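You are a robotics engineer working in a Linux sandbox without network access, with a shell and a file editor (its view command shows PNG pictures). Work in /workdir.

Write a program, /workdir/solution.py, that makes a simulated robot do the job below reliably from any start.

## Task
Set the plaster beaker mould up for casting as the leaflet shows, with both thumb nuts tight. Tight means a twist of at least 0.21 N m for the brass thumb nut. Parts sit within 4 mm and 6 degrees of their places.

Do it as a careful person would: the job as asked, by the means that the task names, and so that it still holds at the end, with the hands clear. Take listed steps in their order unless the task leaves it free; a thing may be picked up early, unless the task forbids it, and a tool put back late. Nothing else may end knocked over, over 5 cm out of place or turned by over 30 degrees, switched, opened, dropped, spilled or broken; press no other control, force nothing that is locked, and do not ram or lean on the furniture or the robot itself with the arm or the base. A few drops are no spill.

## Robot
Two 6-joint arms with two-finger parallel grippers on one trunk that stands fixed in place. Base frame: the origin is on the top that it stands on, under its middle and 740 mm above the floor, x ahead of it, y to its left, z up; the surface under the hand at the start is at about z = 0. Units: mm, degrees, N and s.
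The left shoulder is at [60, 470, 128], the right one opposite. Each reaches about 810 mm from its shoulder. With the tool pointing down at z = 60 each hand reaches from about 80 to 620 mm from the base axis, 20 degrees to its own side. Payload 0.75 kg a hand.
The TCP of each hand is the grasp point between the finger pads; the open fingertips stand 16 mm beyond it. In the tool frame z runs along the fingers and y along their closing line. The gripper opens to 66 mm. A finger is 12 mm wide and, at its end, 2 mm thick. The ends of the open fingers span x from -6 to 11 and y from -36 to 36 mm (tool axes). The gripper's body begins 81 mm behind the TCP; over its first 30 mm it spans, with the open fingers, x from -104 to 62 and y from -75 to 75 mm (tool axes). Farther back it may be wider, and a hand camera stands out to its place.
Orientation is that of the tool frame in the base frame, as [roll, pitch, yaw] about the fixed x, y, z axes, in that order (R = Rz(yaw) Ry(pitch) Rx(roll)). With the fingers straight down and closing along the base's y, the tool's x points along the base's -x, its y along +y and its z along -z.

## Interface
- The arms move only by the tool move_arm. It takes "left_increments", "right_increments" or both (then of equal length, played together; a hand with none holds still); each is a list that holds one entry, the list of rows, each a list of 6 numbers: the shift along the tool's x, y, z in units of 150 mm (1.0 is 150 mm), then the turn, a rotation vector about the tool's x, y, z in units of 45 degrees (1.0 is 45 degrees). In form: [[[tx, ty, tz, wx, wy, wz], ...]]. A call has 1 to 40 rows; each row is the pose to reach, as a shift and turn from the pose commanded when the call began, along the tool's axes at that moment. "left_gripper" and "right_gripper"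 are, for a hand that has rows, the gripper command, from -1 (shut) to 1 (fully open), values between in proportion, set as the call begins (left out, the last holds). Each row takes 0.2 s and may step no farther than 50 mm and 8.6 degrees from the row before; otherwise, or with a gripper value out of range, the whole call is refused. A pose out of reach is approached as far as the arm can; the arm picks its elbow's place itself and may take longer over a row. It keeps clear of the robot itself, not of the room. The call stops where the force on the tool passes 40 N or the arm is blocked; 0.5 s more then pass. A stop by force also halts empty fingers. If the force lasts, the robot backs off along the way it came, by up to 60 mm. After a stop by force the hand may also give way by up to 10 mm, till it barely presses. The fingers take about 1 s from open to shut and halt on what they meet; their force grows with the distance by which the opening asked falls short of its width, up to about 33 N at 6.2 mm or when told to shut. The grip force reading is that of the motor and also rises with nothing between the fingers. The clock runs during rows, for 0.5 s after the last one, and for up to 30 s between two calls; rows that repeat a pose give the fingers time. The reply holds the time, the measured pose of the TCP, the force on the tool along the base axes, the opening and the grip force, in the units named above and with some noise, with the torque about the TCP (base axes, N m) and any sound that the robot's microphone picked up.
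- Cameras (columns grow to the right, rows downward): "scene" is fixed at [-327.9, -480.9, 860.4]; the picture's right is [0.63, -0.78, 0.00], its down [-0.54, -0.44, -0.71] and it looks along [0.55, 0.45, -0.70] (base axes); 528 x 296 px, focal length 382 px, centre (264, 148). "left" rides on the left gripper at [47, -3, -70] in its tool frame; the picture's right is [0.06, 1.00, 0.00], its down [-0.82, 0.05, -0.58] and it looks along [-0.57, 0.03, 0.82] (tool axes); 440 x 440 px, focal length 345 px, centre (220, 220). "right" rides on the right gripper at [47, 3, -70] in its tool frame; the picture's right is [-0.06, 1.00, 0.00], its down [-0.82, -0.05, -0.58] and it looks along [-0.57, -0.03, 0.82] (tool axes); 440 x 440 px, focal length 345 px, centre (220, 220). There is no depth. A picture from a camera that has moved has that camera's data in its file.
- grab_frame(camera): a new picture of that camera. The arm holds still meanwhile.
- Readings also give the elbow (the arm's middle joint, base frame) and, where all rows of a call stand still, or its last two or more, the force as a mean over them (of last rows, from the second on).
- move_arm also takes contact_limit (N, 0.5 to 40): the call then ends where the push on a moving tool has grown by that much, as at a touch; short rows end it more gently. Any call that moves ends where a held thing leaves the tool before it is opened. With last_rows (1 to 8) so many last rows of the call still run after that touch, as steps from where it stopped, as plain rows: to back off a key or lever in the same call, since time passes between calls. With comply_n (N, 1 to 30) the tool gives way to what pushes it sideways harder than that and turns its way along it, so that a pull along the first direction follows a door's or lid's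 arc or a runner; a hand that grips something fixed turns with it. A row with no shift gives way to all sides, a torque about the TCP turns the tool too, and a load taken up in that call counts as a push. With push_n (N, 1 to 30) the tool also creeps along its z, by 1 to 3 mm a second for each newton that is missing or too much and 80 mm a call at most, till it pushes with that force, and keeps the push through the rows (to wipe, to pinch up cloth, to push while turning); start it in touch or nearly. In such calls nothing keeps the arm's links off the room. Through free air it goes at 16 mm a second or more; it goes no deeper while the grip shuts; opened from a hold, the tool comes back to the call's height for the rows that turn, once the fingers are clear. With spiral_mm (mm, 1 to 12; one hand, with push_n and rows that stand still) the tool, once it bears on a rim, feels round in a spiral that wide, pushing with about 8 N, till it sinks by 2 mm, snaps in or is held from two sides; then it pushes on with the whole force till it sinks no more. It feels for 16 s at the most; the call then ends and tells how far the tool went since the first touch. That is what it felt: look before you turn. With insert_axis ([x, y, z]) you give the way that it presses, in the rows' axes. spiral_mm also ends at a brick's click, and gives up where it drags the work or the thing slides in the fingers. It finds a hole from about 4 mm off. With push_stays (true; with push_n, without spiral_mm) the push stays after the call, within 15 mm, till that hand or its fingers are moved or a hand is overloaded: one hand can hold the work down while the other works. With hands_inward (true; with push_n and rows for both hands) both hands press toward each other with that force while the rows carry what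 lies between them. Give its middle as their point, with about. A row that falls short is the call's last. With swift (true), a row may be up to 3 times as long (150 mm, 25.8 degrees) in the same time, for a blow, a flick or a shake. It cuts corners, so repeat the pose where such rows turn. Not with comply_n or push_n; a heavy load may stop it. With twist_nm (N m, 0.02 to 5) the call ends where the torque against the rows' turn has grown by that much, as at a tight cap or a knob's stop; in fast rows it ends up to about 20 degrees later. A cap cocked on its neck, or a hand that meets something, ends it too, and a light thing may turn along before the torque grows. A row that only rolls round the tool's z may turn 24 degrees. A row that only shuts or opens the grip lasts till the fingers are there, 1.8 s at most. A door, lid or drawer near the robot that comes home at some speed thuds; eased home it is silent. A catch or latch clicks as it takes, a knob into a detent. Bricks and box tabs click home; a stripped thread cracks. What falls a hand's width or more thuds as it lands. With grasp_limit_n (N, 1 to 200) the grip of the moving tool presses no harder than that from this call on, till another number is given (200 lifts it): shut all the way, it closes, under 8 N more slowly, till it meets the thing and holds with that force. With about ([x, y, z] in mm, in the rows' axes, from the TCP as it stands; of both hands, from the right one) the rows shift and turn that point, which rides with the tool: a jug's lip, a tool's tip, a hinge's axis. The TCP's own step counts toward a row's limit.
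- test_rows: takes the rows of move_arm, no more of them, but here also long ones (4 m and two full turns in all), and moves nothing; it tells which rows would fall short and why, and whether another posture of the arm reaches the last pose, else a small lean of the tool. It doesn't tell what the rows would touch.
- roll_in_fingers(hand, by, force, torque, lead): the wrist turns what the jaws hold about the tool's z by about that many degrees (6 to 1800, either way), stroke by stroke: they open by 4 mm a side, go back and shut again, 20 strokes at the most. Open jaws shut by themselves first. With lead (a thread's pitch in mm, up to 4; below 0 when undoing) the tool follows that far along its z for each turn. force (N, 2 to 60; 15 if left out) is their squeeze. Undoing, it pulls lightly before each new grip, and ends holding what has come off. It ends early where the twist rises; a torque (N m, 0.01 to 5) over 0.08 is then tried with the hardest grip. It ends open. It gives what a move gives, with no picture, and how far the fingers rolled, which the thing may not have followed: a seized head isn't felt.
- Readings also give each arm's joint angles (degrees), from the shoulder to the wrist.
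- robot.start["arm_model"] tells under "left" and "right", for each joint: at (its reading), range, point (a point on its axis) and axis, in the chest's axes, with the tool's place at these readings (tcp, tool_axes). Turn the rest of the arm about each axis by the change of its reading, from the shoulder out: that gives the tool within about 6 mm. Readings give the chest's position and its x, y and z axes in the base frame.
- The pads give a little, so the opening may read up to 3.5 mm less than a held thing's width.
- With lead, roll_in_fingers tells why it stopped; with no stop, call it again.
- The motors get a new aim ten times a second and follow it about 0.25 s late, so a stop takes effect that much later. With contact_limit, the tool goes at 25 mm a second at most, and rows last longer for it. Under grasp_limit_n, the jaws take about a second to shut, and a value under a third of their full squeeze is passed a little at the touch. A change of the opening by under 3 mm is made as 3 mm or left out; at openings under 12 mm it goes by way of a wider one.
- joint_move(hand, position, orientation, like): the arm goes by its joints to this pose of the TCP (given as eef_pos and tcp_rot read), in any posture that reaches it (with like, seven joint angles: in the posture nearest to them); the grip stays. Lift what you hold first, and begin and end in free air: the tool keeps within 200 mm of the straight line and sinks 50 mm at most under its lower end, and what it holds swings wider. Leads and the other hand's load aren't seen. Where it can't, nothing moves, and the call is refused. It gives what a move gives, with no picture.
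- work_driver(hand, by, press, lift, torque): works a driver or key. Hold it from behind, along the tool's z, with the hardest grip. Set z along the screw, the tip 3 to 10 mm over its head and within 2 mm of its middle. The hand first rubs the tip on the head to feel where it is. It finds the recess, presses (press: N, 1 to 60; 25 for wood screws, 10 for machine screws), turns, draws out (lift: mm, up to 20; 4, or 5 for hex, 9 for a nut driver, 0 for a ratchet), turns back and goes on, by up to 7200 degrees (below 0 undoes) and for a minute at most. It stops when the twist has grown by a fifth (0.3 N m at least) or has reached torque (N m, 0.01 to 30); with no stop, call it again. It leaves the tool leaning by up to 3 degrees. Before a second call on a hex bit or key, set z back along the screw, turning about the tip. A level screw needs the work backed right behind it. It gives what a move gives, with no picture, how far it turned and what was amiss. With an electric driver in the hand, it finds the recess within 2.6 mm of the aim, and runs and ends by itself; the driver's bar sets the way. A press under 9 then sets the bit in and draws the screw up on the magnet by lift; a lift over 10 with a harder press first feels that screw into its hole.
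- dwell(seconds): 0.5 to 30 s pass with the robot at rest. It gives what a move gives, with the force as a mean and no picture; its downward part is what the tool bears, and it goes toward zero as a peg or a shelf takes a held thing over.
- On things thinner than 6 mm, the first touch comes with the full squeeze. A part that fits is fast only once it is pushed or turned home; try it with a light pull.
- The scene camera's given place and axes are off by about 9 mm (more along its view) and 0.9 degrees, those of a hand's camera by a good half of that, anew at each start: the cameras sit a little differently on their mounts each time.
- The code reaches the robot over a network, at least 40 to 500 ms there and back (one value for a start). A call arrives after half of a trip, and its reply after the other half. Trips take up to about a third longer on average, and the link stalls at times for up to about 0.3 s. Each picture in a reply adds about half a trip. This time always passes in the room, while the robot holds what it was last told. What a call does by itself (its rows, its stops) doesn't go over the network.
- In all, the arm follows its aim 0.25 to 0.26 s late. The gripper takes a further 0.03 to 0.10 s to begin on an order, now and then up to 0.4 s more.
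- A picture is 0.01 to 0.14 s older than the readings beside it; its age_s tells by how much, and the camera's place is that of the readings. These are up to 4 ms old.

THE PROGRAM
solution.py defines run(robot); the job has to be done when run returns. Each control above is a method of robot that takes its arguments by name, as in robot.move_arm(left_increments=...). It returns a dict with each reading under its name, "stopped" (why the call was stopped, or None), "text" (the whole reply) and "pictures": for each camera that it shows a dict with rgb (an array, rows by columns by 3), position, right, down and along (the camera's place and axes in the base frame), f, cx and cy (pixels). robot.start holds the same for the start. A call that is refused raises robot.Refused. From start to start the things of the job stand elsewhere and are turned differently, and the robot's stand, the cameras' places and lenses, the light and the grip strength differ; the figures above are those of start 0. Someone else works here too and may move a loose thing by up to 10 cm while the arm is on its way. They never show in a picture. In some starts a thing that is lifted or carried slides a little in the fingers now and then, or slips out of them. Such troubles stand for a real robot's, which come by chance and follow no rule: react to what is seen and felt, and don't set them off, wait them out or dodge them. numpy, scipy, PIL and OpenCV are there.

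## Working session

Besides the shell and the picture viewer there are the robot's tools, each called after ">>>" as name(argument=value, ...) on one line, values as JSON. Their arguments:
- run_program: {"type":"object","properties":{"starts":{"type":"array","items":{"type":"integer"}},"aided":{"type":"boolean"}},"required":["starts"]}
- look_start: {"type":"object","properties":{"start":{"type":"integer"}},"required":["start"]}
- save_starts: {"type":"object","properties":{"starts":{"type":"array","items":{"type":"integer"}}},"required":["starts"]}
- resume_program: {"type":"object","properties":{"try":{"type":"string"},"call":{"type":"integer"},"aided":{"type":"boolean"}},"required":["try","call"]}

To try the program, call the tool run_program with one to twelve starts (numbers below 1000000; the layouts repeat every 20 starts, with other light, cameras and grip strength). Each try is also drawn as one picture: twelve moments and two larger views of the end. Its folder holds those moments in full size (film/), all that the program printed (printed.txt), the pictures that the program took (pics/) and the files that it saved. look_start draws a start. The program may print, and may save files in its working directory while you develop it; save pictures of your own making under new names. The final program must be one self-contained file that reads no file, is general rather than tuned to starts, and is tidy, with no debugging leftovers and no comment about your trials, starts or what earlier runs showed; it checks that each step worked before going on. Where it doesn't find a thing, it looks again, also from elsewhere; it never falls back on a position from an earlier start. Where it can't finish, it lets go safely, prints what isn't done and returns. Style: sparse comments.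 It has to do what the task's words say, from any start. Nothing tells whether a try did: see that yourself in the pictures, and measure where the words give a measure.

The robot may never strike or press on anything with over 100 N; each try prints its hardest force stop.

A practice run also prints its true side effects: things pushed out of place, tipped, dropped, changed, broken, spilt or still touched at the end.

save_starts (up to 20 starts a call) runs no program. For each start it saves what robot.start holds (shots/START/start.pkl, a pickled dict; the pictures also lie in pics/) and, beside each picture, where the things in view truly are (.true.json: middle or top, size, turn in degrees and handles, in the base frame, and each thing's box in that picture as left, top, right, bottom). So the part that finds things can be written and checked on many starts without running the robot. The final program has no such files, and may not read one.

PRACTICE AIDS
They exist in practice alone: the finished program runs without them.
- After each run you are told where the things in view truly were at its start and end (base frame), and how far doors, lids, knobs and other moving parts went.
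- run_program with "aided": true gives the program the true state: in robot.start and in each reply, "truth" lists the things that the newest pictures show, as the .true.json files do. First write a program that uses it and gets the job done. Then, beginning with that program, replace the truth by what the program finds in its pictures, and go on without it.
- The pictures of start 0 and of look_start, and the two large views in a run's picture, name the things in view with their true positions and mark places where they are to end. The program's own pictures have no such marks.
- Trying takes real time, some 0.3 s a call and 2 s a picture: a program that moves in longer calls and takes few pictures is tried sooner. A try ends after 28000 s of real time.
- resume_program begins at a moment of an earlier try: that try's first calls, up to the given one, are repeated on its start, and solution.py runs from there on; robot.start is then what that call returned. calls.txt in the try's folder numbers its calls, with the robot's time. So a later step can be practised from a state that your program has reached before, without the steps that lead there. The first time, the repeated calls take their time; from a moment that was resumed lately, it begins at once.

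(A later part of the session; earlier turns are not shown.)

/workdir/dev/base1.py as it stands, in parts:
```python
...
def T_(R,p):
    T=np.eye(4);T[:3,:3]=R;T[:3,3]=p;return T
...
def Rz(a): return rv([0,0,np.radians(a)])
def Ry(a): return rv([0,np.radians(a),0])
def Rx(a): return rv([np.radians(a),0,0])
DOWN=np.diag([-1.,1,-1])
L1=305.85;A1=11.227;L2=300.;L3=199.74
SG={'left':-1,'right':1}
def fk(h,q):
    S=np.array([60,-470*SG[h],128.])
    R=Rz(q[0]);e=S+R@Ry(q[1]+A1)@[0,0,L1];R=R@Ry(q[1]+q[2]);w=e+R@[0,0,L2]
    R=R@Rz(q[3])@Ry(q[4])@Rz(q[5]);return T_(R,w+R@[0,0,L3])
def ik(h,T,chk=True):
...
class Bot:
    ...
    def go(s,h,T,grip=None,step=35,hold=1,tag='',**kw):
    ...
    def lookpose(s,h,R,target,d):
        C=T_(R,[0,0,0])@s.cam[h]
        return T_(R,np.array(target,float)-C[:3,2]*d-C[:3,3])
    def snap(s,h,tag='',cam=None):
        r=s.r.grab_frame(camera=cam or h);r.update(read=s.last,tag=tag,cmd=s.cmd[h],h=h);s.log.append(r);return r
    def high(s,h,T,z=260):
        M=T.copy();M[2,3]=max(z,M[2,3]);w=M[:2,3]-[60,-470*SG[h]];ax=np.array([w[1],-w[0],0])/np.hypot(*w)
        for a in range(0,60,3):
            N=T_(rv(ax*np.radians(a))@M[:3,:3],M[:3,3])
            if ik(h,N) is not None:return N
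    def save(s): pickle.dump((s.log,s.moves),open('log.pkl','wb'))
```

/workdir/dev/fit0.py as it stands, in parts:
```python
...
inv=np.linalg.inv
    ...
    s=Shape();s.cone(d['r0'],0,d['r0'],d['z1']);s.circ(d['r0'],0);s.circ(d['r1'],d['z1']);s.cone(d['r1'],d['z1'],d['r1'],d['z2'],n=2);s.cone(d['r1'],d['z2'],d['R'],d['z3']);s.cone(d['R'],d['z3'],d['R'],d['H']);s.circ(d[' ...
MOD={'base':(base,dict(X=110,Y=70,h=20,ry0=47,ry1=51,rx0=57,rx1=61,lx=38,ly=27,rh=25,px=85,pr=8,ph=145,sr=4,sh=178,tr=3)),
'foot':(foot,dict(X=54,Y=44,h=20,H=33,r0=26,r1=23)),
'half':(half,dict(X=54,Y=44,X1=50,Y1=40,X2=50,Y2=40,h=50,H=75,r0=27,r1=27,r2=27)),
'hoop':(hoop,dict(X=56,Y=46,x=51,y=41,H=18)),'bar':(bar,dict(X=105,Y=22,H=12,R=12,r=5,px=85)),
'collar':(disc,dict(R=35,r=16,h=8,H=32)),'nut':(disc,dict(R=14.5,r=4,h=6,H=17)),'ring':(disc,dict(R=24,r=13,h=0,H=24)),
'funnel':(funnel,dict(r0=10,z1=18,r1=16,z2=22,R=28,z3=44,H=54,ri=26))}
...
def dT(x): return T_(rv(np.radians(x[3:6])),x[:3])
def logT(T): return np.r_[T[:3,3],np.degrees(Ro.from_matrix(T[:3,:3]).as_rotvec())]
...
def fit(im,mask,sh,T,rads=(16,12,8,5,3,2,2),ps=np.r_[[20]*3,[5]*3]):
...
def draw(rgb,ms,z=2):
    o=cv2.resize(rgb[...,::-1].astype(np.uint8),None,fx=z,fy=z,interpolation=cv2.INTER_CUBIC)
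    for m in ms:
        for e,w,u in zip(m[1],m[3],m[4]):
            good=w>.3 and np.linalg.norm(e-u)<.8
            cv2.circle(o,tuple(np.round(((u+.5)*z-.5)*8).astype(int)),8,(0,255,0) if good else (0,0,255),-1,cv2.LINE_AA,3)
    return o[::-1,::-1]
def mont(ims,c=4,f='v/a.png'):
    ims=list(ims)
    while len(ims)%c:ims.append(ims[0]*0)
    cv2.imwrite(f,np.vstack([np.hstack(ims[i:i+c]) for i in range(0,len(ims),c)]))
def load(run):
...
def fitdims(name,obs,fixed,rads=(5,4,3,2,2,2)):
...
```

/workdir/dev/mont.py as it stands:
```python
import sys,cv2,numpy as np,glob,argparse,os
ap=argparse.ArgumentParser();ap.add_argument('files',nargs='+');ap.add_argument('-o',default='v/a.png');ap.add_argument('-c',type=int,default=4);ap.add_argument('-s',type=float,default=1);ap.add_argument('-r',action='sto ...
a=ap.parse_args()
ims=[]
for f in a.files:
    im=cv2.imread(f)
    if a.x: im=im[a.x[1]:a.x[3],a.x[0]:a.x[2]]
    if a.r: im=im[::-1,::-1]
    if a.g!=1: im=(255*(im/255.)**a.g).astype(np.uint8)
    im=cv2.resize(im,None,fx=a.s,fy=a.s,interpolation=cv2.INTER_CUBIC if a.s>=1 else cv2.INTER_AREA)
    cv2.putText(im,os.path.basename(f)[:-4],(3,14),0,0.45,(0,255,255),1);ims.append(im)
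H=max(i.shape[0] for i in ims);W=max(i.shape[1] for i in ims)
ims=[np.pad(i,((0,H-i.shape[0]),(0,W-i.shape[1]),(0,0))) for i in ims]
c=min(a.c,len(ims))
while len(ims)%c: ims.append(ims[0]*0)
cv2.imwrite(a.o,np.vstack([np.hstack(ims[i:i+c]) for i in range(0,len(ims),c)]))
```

View /workdir/v/a.png

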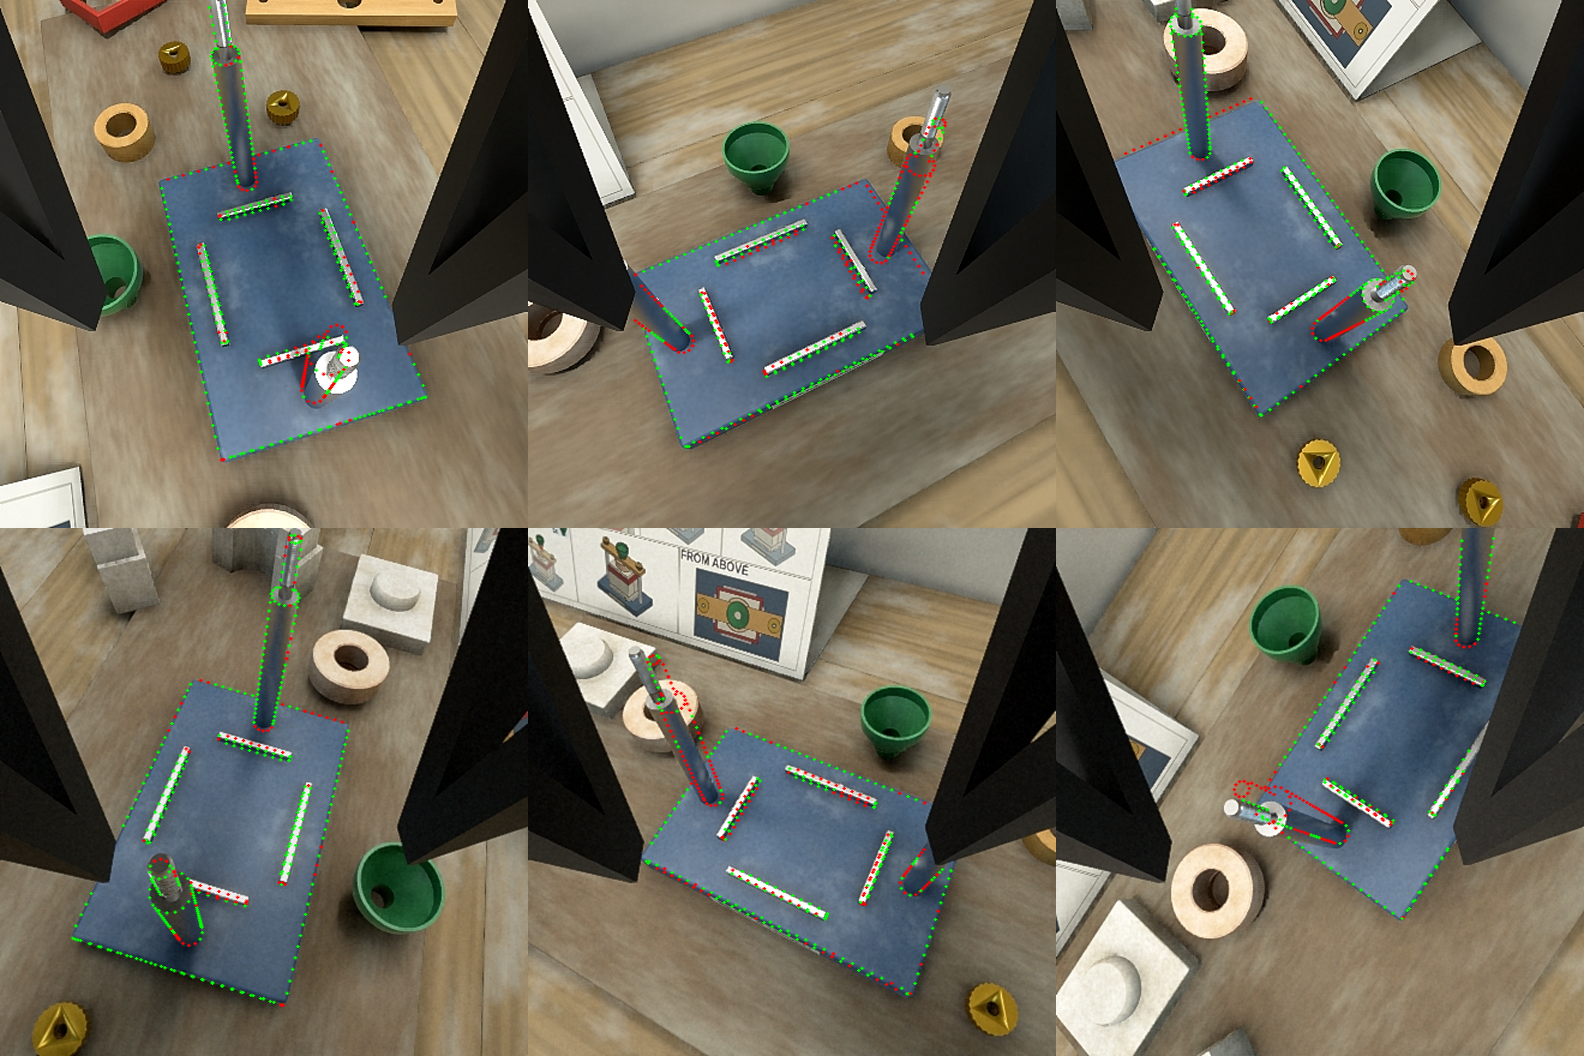

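```bash
cd /workdir; cat > /tmp/a.py <<'EOF'
exec(open('/workdir/dev/fit0.py').read())
L=pickle.load(open('runs/003_start0/log.pkl','rb'))
L4=pickle.load(open('runs/004_start0/log.pkl','rb'))
ims=[r['pictures']['left']['rgb'] for r in L]+[L4[i]['pictures']['left']['rgb'] for i in(7,8,14,15,16)]
sift=cv2.SIFT_create(enable_precise_upscale=True)
K=[sift.detectAndCompute(cv2.cvtColor(i,cv2.COLOR_RGB2GRAY),None) for i in ims]
pairs=[]
for i in range(len(K)):
  for j in range(i):
    m=[a for a,b in cv2.BFMatcher().knnMatch(K[i][1],K[j][1],k=2) if a.distance<.7*b.distance]
    if len(m)<25:continue
    a=np.array([K[i][0][x.queryIdx].pt for x in m]);b=np.array([K[j][0][x.trainIdx].pt for x in m])
    k=np.linalg.norm(a-b,axis=1)>3;a=a[k];b=b[k]
    if len(a)<20:continue
    H,inl=cv2.findHomography(a,b,cv2.RANSAC,2.5);inl=inl.ravel()>0
    if inl.sum()>30:pairs.append((a[inl],b[inl]))
for k1 in(-.04,-.02,-.01,0,.01,.02,.04):
    e=[]
    for a,b in pairs:
        u=lambda p:(p-219.5)*(1+k1*(((p-219.5)/F)**2).sum(1))[:,None]
        H,_=cv2.findHomography(u(a),u(b),0);e+=list(np.linalg.norm(cv2.perspectiveTransform(u(a)[None],H)[0]-u(b),axis=1))
    print(k1,np.median(e),len(e))
im=ims[6][::-1,::-1].astype(float)
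m=((im[...,2]-im[...,0]>8)|(im[...,0]-im[...,2]>45)).astype(np.uint8);m[:255]=0;m[425:]=0;m[:,345:]=0
m=cv2.morphologyEx(m,cv2.MORPH_CLOSE,np.ones((7,7)))
c=max(cv2.findContours(m,0,1)[0],key=cv2.contourArea);q=cv2.approxPolyN(cv2.convexHull(c),4)[0].reshape(4,2).astype(np.float32)
q=q[np.argsort(np.arctan2(*(q-q.mean(0)).T[::-1]))]
H=cv2.getPerspectiveTransform(q,np.float32([[0,0],[1100,0],[1100,700],[0,700]]))
cv2.imwrite('v/a.png',cv2.warpPerspective(im[...,::-1].astype(np.uint8),H,(1100,700),flags=cv2.INTER_CUBIC))
EOF
time python3 /tmp/a.py
```

```text
Traceback (most recent call last):
  File "/tmp/a.py", line 21, in <module>
    H,_=cv2.findHomography(u(a),u(b),0);e+=list(np.linalg.norm(cv2.perspectiveTransform(u(a)[None],H)[0]-u(b),axis=1))
                                                               ~~~~~~~~~~~~~~~~~~~~~~~~^^^^^^^^^^^^^^
cv2.error: OpenCV(4.12.0) /io/opencv/modules/core/src/matmul.dispatch.cpp:550: error: (-215:Assertion failed) scn + 1 == m.cols in function 'perspectiveTransform'


real	0m1.801s
user	0m1.887s
sys	0m0.310s
```

View /workdir/v/a.png

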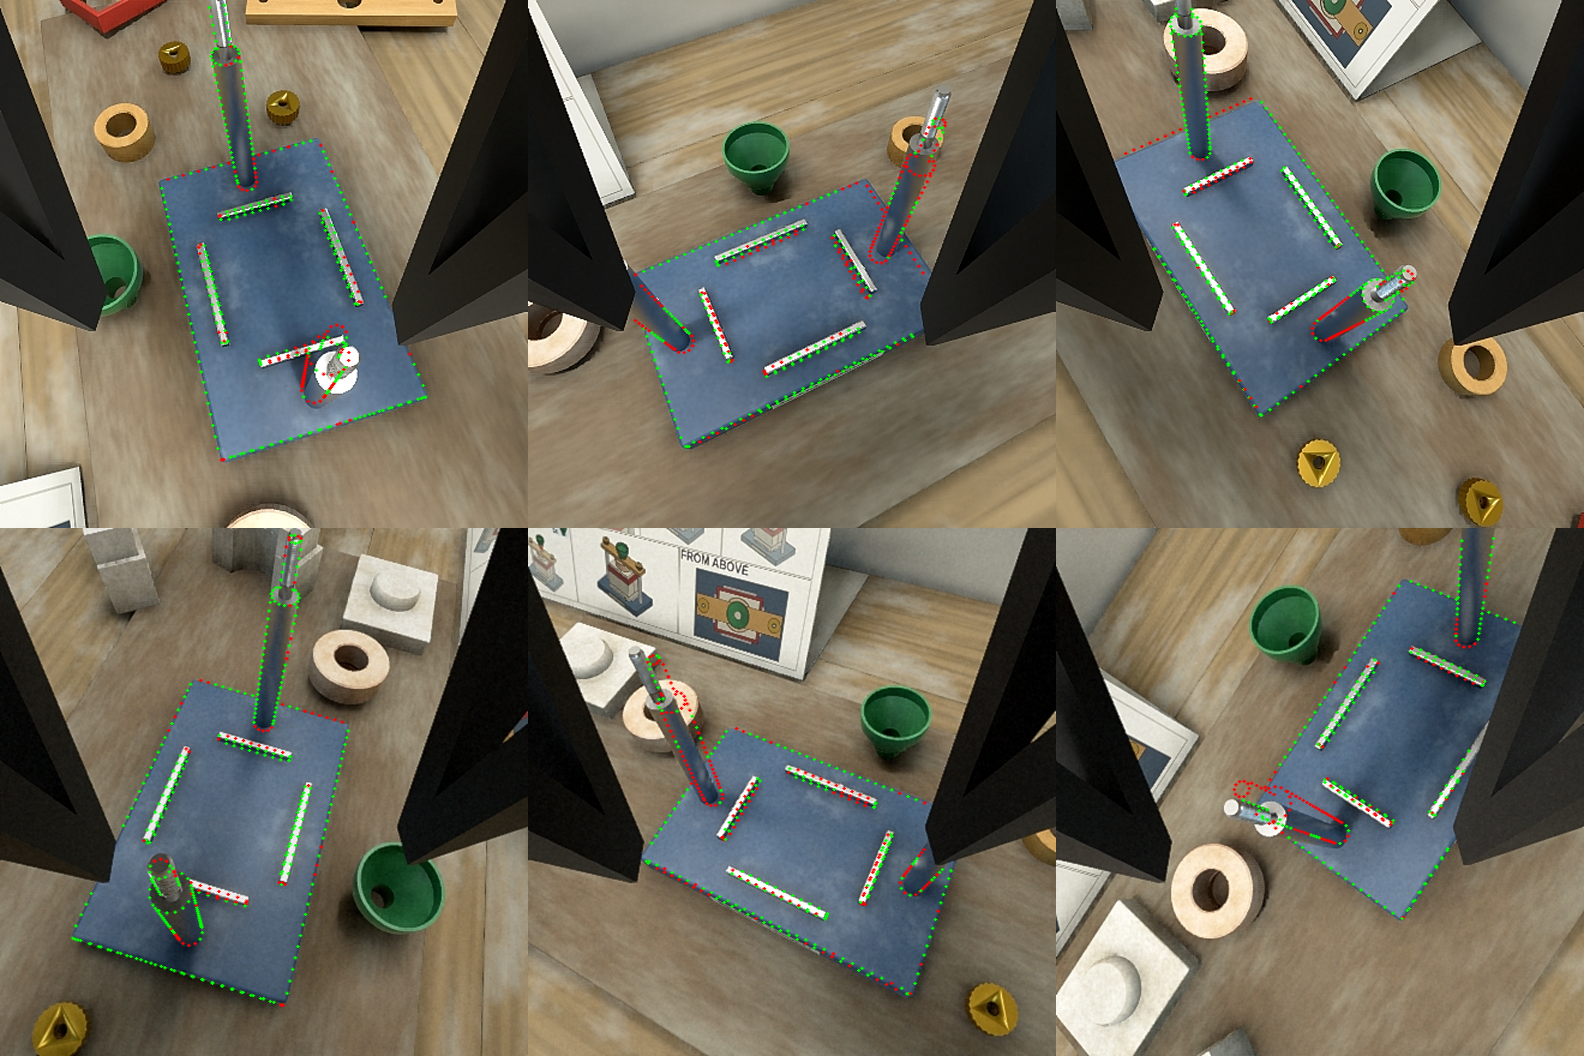

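```bash
cd /workdir; sed -i 's/if inl.sum()>30:/if inl.sum()>30 and b[inl].std(0).min()>15 and a[inl].std(0).min()>15:/' /tmp/a.py; rm v/a.png; python3 /tmp/a.py
```

```text
-0.04 0.38135181449609806 2872
-0.02 0.3245962382222721 2872
-0.01 0.31027142824134346 2872
0 0.292404434845578 2872
0.01 0.3085874278661165 2872
0.02 0.32927905844373884 2872
0.04 0.38105309225085454 2872
```

View /workdir/v/a.png

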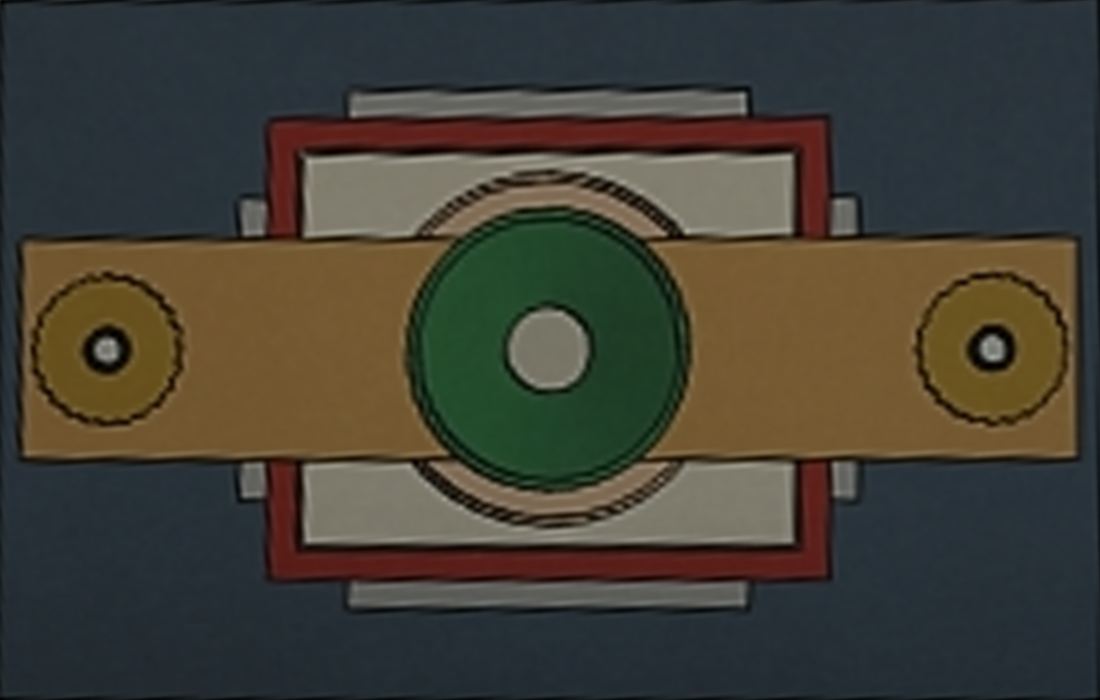

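```bash
cd /workdir; sed -i 's/ry0=47,ry1=51,rx0=57,rx1=61,lx=38,ly=27,rh=25,px=85,pr=8,ph=145/ry0=47.5,ry1=51.5,rx0=57.5,rx1=61.5,lx=39.5,ly=29.5,rh=26,px=88,pr=8,ph=146/; s/r=5,px=85/r=5,px=88/; s/x=51,y=41/x=50,y=40/; s/X1=50,Y1=40,X2=50,Y2=40/X1=49,Y1=39,X2=49,Y2=39/' dev/fit0.py
cat > /tmp/a.py <<'EOF'
exec(open('/workdir/dev/fit0.py').read())
L,M=load('runs/005_start0')
rng=np.random.default_rng(0)
ALL={}
for name,tags,fixed in [('base',{'base':(325,25,12,-90)},['X']),('half',{'half':(269,316,12,-22),'half2':(133,261,6,-57)},['X']),('foot',{'foot':(410,315,12,-90)},['X']),('hoop',{'hoop':(389,-351,11,28)},['X']),('bar',{'bar':(167,-244,12,-21)},['X']),('collar',{'collar':(382,199,12,0)},['R','H']),('nut',{'nut':(354,-227,12,0)},['R','H']),('ring',{'ring':(415,-150,12,0)},['R','H'])]:
  sh=MOD[name][0](MOD[name][1]);obs=[]
  for r in L:
    if r['tag'] not in tags:continue
    t=tags[r['tag']];W=T_(Rz(t[3]),t[:3]);Ws=[W]
    if name=='half':Ws=[W@dT([0,-22,0,0,0,0]),W@dT([0,22,0,0,0,180])]
    best=max((fit(r['im'],r['mask'],sh,dT(np.r_[0,0,0,rng.normal(0,1.5,3)*(k>0)])@inv(r['C'])@W@dT(np.r_[0,0,0,rng.normal(0,3,3)]))+(W,) for k in range(8) for W in Ws),key=lambda a:a[2])
    obs.append(dict(r=r,T=best[0],W=best[3]))
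  fitdims(name,obs,fixed,(4,3,3,2,2,2,2))
  ALL[name]=obs
for n in('base','half','foot','bar'):
  for o in ALL[n]:
    r=o['r']
    if r['tag']!='half2':print(n,r['h'],logT(inv(r['C'])@o['W']@inv(o['T'])),r['read'][r['h']+'_joint angles'])
pickle.dump((ALL,{k:v[1] for k,v in MOD.items()}),open('/tmp/all5.pkl','wb'))
mont([draw(o['r']['im'],[o['m']],.9) for n in ALL for o in ALL[n][1::4][:3]],4)
EOF
time python3 /tmp/a.py
```

```text
base {'X': 110.0, 'Y': 69.73, 'h': 20.39, 'ry0': 46.68, 'ry1': 51.19, 'rx0': 56.78, 'rx1': 61.29, 'lx': 39.54, 'ly': 29.58, 'rh': 27.47, 'px': 88.61, 'pr': 7.9, 'ph': 145.54, 'sr': 3.85, 'sh': 177.58, 'tr': 2.9} [0.88 0.74 0.69 0.89 0.71 0.88 0.87 0.67 0.81 0.87 0.45 0.83]
half {'X': 54.0, 'Y': 43.67, 'X1': 48.86, 'Y1': 38.38, 'X2': 48.95, 'Y2': 38.79, 'h': 47.65, 'H': 74.91, 'r0': 25.98, 'r1': 26.41, 'r2': 25.93} [0.93 0.9  0.93 0.94 0.32 0.94 0.94 0.9  0.93 0.91 0.93 0.93 0.98 0.94]
foot {'X': 54.0, 'Y': 44.13, 'h': 20.18, 'H': 33.99, 'r0': 25.48, 'r1': 22.83} [0.7  0.65 0.62 0.59 0.71]
hoop {'X': 56.0, 'Y': 46.01, 'x': 50.28, 'y': 40.47, 'H': 17.21} [0.77 0.84 0.71 0.99 0.69]
bar {'X': 105.0, 'Y': 21.97, 'H': 11.49, 'R': 12.35, 'r': 4.66, 'px': 88.08} [0.56 0.5  0.98 0.98 0.96]
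collar {'R': 35.0, 'r': 15.9, 'h': 10.58, 'H': 32.0} [0.98 0.97 0.97]
nut {'R': 14.5, 'r': 4.01, 'h': 6.53, 'H': 17.0} [0.82 0.82 0.85 0.81]
ring {'R': 24.0, 'r': 13.35, 'h': 1.99, 'H': 24.0} [0.97 0.94]
base left [-1.72  3.02  7.42  2.27  1.56  0.04] [40.0, 35.3, 0.0, 36.7, 8.4, 101.2, -108.8]
base left [-11.14  -3.27   6.62  -0.86   3.74   0.58] [55.7, 31.3, 0.0, 41.7, -10.6, 114.6, -58.4]
base left [-12.71 -10.82   8.86  -3.     2.69   1.82] [54.9, -1.9, 0.0, 92.9, 2.1, 81.9, -15.7]
base left [-13.83  -6.85   7.4   -2.67   1.4   -0.59] [62.5, 27.7, 0.0, 44.7, 6.8, 116.8, 35.0]
base left [-12.36  -1.13  -3.57  -0.65  -0.18  -1.15] [79.2, 28.6, 0.0, 47.7, -8.6, 102.7, 87.3]
base left [ -3.64 -11.17   1.92  -0.89  -1.27  -1.67] [63.5, 32.8, 0.0, 37.9, 11.4, 92.4, 114.2]
base right [ 3.02 -2.57 -0.15 -0.81 -0.16  1.12] [44.0, 37.1, 0.0, 35.2, 8.5, 91.6, -105.8]
base right [-3.4   8.28  0.22  2.28  0.67  0.91] [59.3, 36.8, 0.0, 33.0, -11.0, 110.5, -54.0]
base right [-3.38  6.31 -2.91  2.44 -0.35  0.94] [59.4, 7.0, 0.0, 83.0, 1.0, 83.7, -10.9]
base right [-4.1   2.68 -0.41  1.59 -1.44 -0.17] [64.8, 35.6, 0.0, 30.7, 7.5, 114.2, 37.3]
base right [ 7.95  3.77  1.25 -0.73 -4.02  0.37] [80.2, 36.2, 0.0, 36.5, -9.0, 98.6, 88.7]
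base right [ 0.28  5.27  3.2  -0.   -2.35 -0.4 ] [65.2, 35.8, 0.0, 37.2, 12.2, 78.8, 113.3]
half left [-2.27  1.34  5.03  2.57  0.11  0.33] [19.6, -7.0, 0.0, 117.7, 7.1, 73.2, -132.7]
half left [-4.18  3.26  4.49  1.02  2.25  1.68] [36.6, -16.0, 0.0, 124.8, -11.1, 74.6, -70.3]
half left [-4.8  -0.83  4.43  0.18  1.79  1.95] [20.6, -29.4, 0.0, 138.6, 7.5, 65.8, -52.8]
half left [-6.56 -2.87  6.26 -2.02  1.61  1.03] [36.6, -16.2, 0.0, 124.8, 1.6, 82.5, 6.0]
half left [-0.23  5.69 -1.13  0.65 -2.26  4.49] [55.4, -25.0, 0.0, 135.2, -7.7, 66.3, 68.0]
half left [-3.21 -6.    4.48 -1.99 -1.12 -0.63] [35.7, -16.3, 0.0, 124.8, 12.6, 72.2, 81.2]
half left [ 0.55 -4.46  0.84  0.51 -2.24 -1.27] [49.2, -3.9, 0.0, 114.9, -5.2, 74.0, 140.6]
half left [ 1.52 -1.89  2.34  1.09 -1.87 -0.58] [35.4, -15.8, 0.0, 124.8, 5.0, 60.1, 157.9]
foot left [-3.01 -8.4   0.72 -1.71 -1.71 -1.18] [37.8, 11.6, 0.0, 97.6, -7.6, 72.2, 110.3]
foot left [-10.33   2.5    5.66  -0.17   1.6    0.49] [24.0, 8.9, 0.0, 100.6, 11.2, 77.3, 56.0]
foot left [-4.82  1.37  4.78 -0.36 -0.81  0.79] [31.8, -5.7, 0.0, 121.8, -4.1, 57.6, 34.2]
foot left [14.25  6.    9.16  1.44 -4.32 -1.5 ] [24.2, 6.4, 0.0, 102.5, -3.6, 81.9, -20.0]
foot left [-5.91 -1.63  3.95  0.9   1.79  1.52] [8.7, 4.3, 0.0, 110.5, 9.7, 65.2, -85.6]
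bar right [ 16.52 -18.47  -0.52  -4.2   -7.36  -3.94] [92.8, -12.4, 0.0, 123.6, -8.5, 71.6, 115.6]
bar right [ 10.93 -11.11  -5.27   1.49  -1.52   0.81] [68.3, -19.4, 0.0, 125.7, 7.8, 82.7, 41.5]
bar right [-0.32  0.63  0.14  1.48 -1.06  1.41] [62.3, -44.7, 0.0, 146.2, 0.7, 70.6, -7.6]
bar right [ 0.71 -0.9  -0.05  0.78 -0.2   1.9 ] [62.9, -21.9, 0.0, 127.2, -9.8, 81.6, -49.8]
bar right [ 3.52  0.54  0.68 -0.96 -1.    1.38] [38.6, -10.7, 0.0, 121.8, 6.9, 72.8, -123.6]
real	0m22.977s
user	0m24.177s
sys	0m0.736s
```

View /workdir/v/a.png

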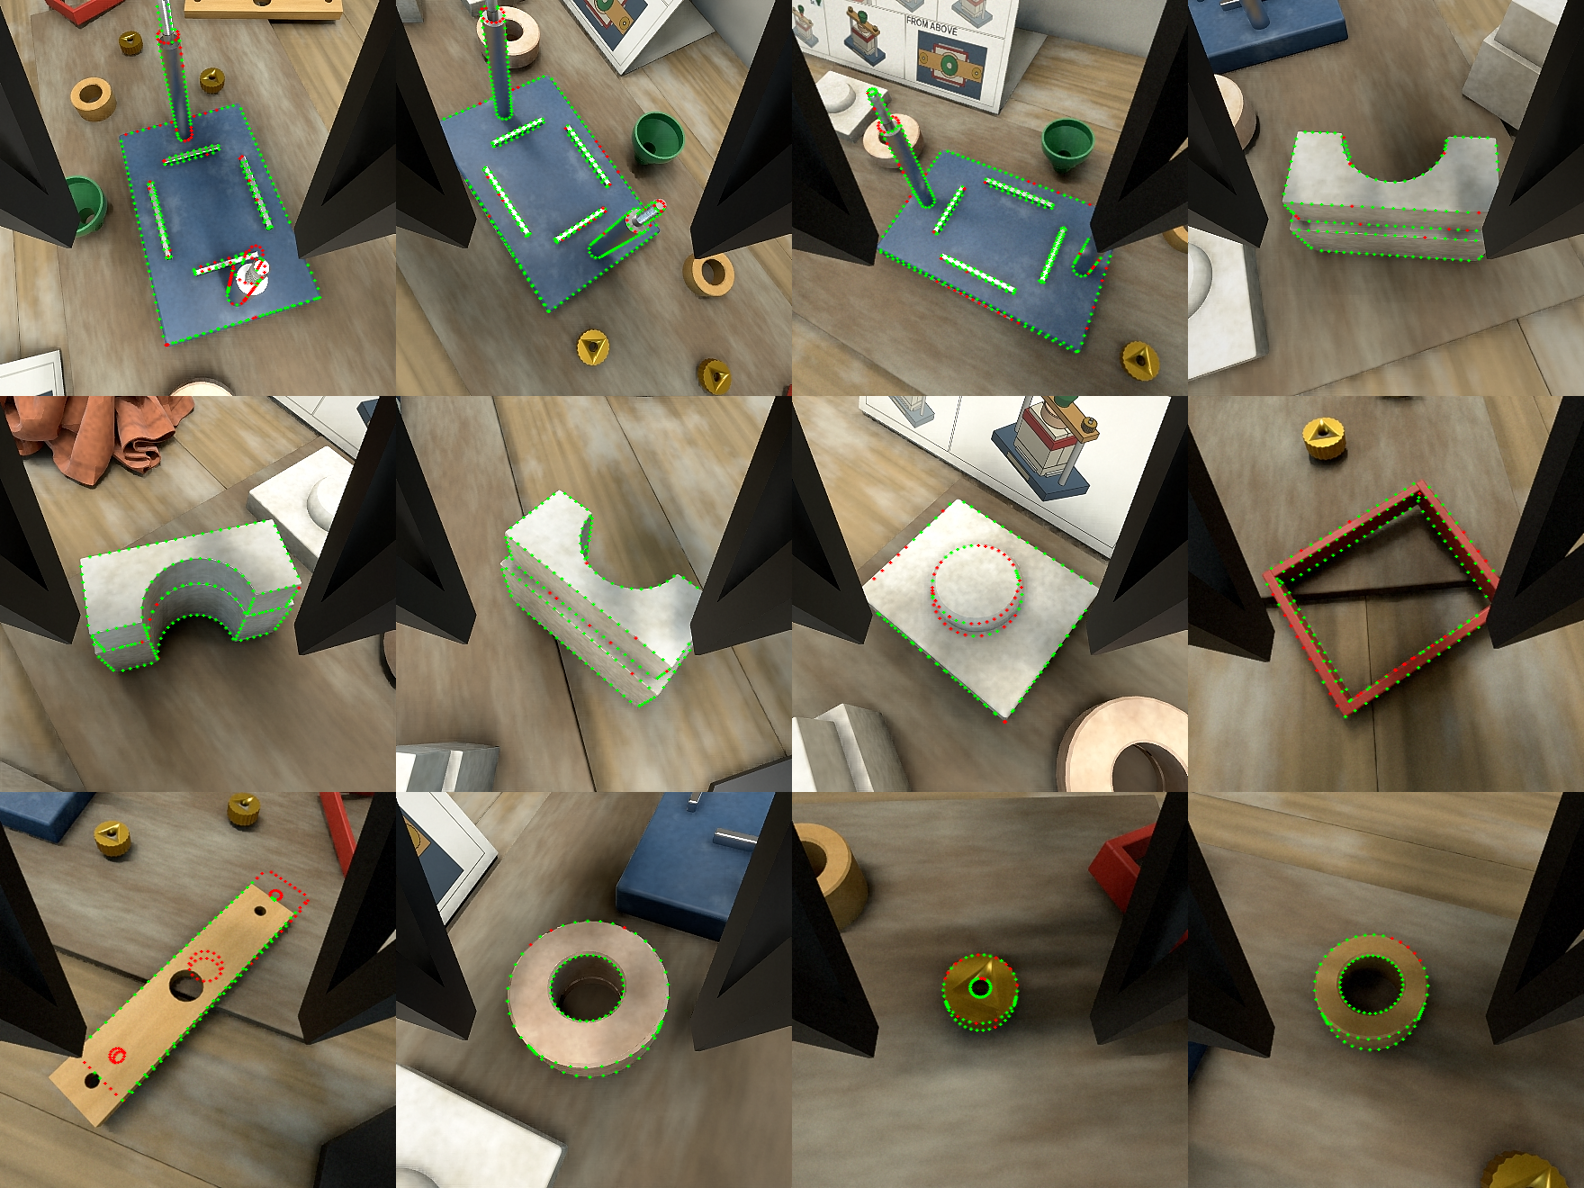

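```bash
cd /workdir
cat dev/base1.py > solution.py; cat >> solution.py <<'EOF'
def run(robot):
    b=Bot(robot);rng=np.random.default_rng(1)
    c=[t for t in robot.start['truth'] if 'base' in t['name']][0]['centre']
    b.go('right',b.high('right',b.cmd['right']));b.go('left',b.high('left',b.cmd['left']))
    b.go('right',T_(DOWN,[300,-420,260]))
    h='left';n=0
    while n<36:
        T=b.lookpose(h,Rz(rng.uniform(-200,80))@Ry(rng.uniform(-15,25))@Rx(rng.uniform(-20,20))@DOWN,np.array([c[0],c[1],80])+rng.normal(0,15,3),rng.uniform(260,380))
        if T[2,3]<235 or ik(h,T) is None or T[0,3]<170 or T[0,3]>470:continue
        n+=1
        b.go(h,T,hold=2,tag='base');b.snap(h,'base')
        if n%9==0:
            q0=ik(h,T)
            for k in range(30):
                q=q0+rng.normal(0,[.6,.8,.8,1.2,1.2,1.5]);
                if ik(h,fk(h,q)) is None:continue
                b.go(h,fk(h,q),hold=2,tag='small')
                if k<9:b.snap(h,'small')
    b.go(h,T_(Ry(-30)@DOWN,[380,300,280]))
    for h in SG:
      for g in(1,.5,0,-.5,-1):
        b.go(h,b.cmd[h],grip=g,hold=4,tag='fing');b.snap(h,'fing')
    b.save()
EOF
```

```text
(no output)
```

>>> run_program(starts=[0,3], aided=true)

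```text
start 0: the program ran to its end; ended at 348 s after 259 calls; force stops 0; side effects: none; picture: runs/006_start0/film.png
truly, at the start (base frame, mm): mould clamp base middle [325.0, 25.0, 101.0], turned -90.0 degrees; plaster foot block middle [410.0, 315.0, 29.0], turned -90.0 degrees; plaster mould half middle [269.0, 316.0, 50.0], turned -22.0 degrees; plaster mould half middle [133.0, 261.0, 45.0], turned -57.0 degrees; mould hoop middle [389.0, -351.0, 20.0], turned 28.0 degrees; plaster pouring collar middle [382.0, 199.0, 28.0], turned -144.0 degrees; wooden clamp bar middle [167.0, -244.0, 18.0], turned -21.0 degrees; slip funnel middle [443.0, -2.0, 39.0], turned -104.0 degrees; brass thumb nut middle [272.0, -133.0, 21.0], turned -13.0 degrees; brass thumb nut middle [354.0, -227.0, 21.0], turned -152.0 degrees; mould board middle [325.0, 25.0, 6.0], turned -90.0 degrees; wooden funnel ring middle [415.0, -150.0, 24.0], turned -90.0 degrees; mould leaflet middle [591.0, 320.0, 133.0], turned -90.0 degrees
truly, at the end (base frame, mm): mould clamp base middle [325.0, 25.0, 101.0], turned -90.0 degrees; plaster foot block middle [410.0, 315.0, 29.0], turned -90.0 degrees; plaster mould half middle [269.0, 316.0, 50.0], turned -22.0 degrees; plaster mould half middle [133.0, 261.0, 45.0], turned -57.0 degrees; mould hoop middle [389.0, -351.0, 20.0], turned 28.0 degrees; plaster pouring collar middle [382.0, 199.0, 28.0], turned -144.0 degrees; wooden clamp bar middle [167.0, -244.0, 18.0], turned -21.0 degrees; slip funnel middle [443.0, -2.0, 39.0], turned -104.0 degrees; brass thumb nut middle [272.0, -133.0, 21.0], turned -13.0 degrees; brass thumb nut middle [354.0, -227.0, 21.0], turned -152.0 degrees; mould leaflet middle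 [591.0, 320.0, 133.0], turned -90.0 degrees; wooden funnel ring middle [415.0, -150.0, 24.0], turned -90.0 degrees; orange t-shirt middle [309.0, 571.0, 35.0], its own corners (two of the hem, then the upper outer ends) [[229.0, 576.0, 2.0], [306.0, 595.0, 2.0], [326.0, 471.0, 1.0], [249.0, 643.0, 3.0]], the middle of its top edge [402.0, 519.0, 2.0], 18% lying open; mould board middle [325.0, 25.0, 6.0], turned -90.0 degrees

start 3: the program ran to its end; ended at 290 s after 254 calls; force stops 0; side effects: none; picture: runs/006_start3/film.png
truly, at the start (base frame, mm): mould clamp base middle [345.0, -37.0, 101.0], turned -170.0 degrees; plaster foot block middle [456.0, 325.0, 29.0], turned -94.0 degrees; plaster mould half middle [362.0, 330.0, 50.0], turned -93.0 degrees; plaster mould half middle [206.0, 327.0, 48.0], turned 171.0 degrees; mould hoop middle [494.0, -333.0, 21.0], turned -114.0 degrees; plaster pouring collar middle [462.0, 159.0, 28.0], turned 95.0 degrees; wooden clamp bar middle [280.0, -305.0, 18.0], turned 93.0 degrees; slip funnel middle [465.0, -200.0, 43.0], turned -90.0 degrees; brass thumb nut middle [377.0, -219.0, 21.0], turned -103.0 degrees; brass thumb nut middle [381.0, -347.0, 21.0], turned 115.0 degrees; mould board middle [375.0, -25.0, 6.0], turned -90.0 degrees; wooden funnel ring middle [465.0, -200.0, 24.0], turned -90.0 degrees; mould leaflet middle [640.0, 245.0, 133.0], turned -90.0 degrees
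truly, at the end (base frame, mm): mould clamp base middle [345.0, -37.0, 101.0], turned -170.0 degrees; plaster foot block middle [456.0, 325.0, 29.0], turned -94.0 degrees; plaster mould half middle [362.0, 330.0, 50.0], turned -93.0 degrees; mould hoop middle [494.0, -333.0, 21.0], turned -114.0 degrees; plaster pouring collar middle [462.0, 159.0, 28.0], turned 95.0 degrees; wooden clamp bar middle [280.0, -305.0, 18.0], turned 93.0 degrees; slip funnel middle [465.0, -200.0, 43.0], turned -90.0 degrees; brass thumb nut middle [377.0, -219.0, 21.0], turned -103.0 degrees; brass thumb nut middle [381.0, -347.0, 21.0], turned 115.0 degrees; mould leaflet middle [640.0, 245.0, 133.0], turned -90.0 degrees; orange t-shirt middle [359.0, 521.0, 35.0], its own corners (two of the hem, then the upper outer ends) [[279.0, 526.0, 2.0], [356.0, 545.0, 2.0], [376.0, 421.0, 1.0], [299.0, 593.0, 3.0]], the middle of its top edge [452.0, 469.0, 2.0], 18% lying open; wooden funnel ring middle [465.0, -200.0, 24.0], turned -90.0 degrees; mould board middle [375.0, -25.0, 6.0], turned -90.0 degrees
```

```bash
cd /workdir; ls runs; python3 dev/mont.py -r $(ls runs/*6_start0/pics/*left.png | tail -n 5) $(ls runs/*start3/pics/*right.png | tail -n 5) $(ls runs/*start3/pics/*left.png | head -n 5) -s 0.7 -c 5
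```

```text
003_start0
004_start0
005_start0
006_start0
006_start3
```

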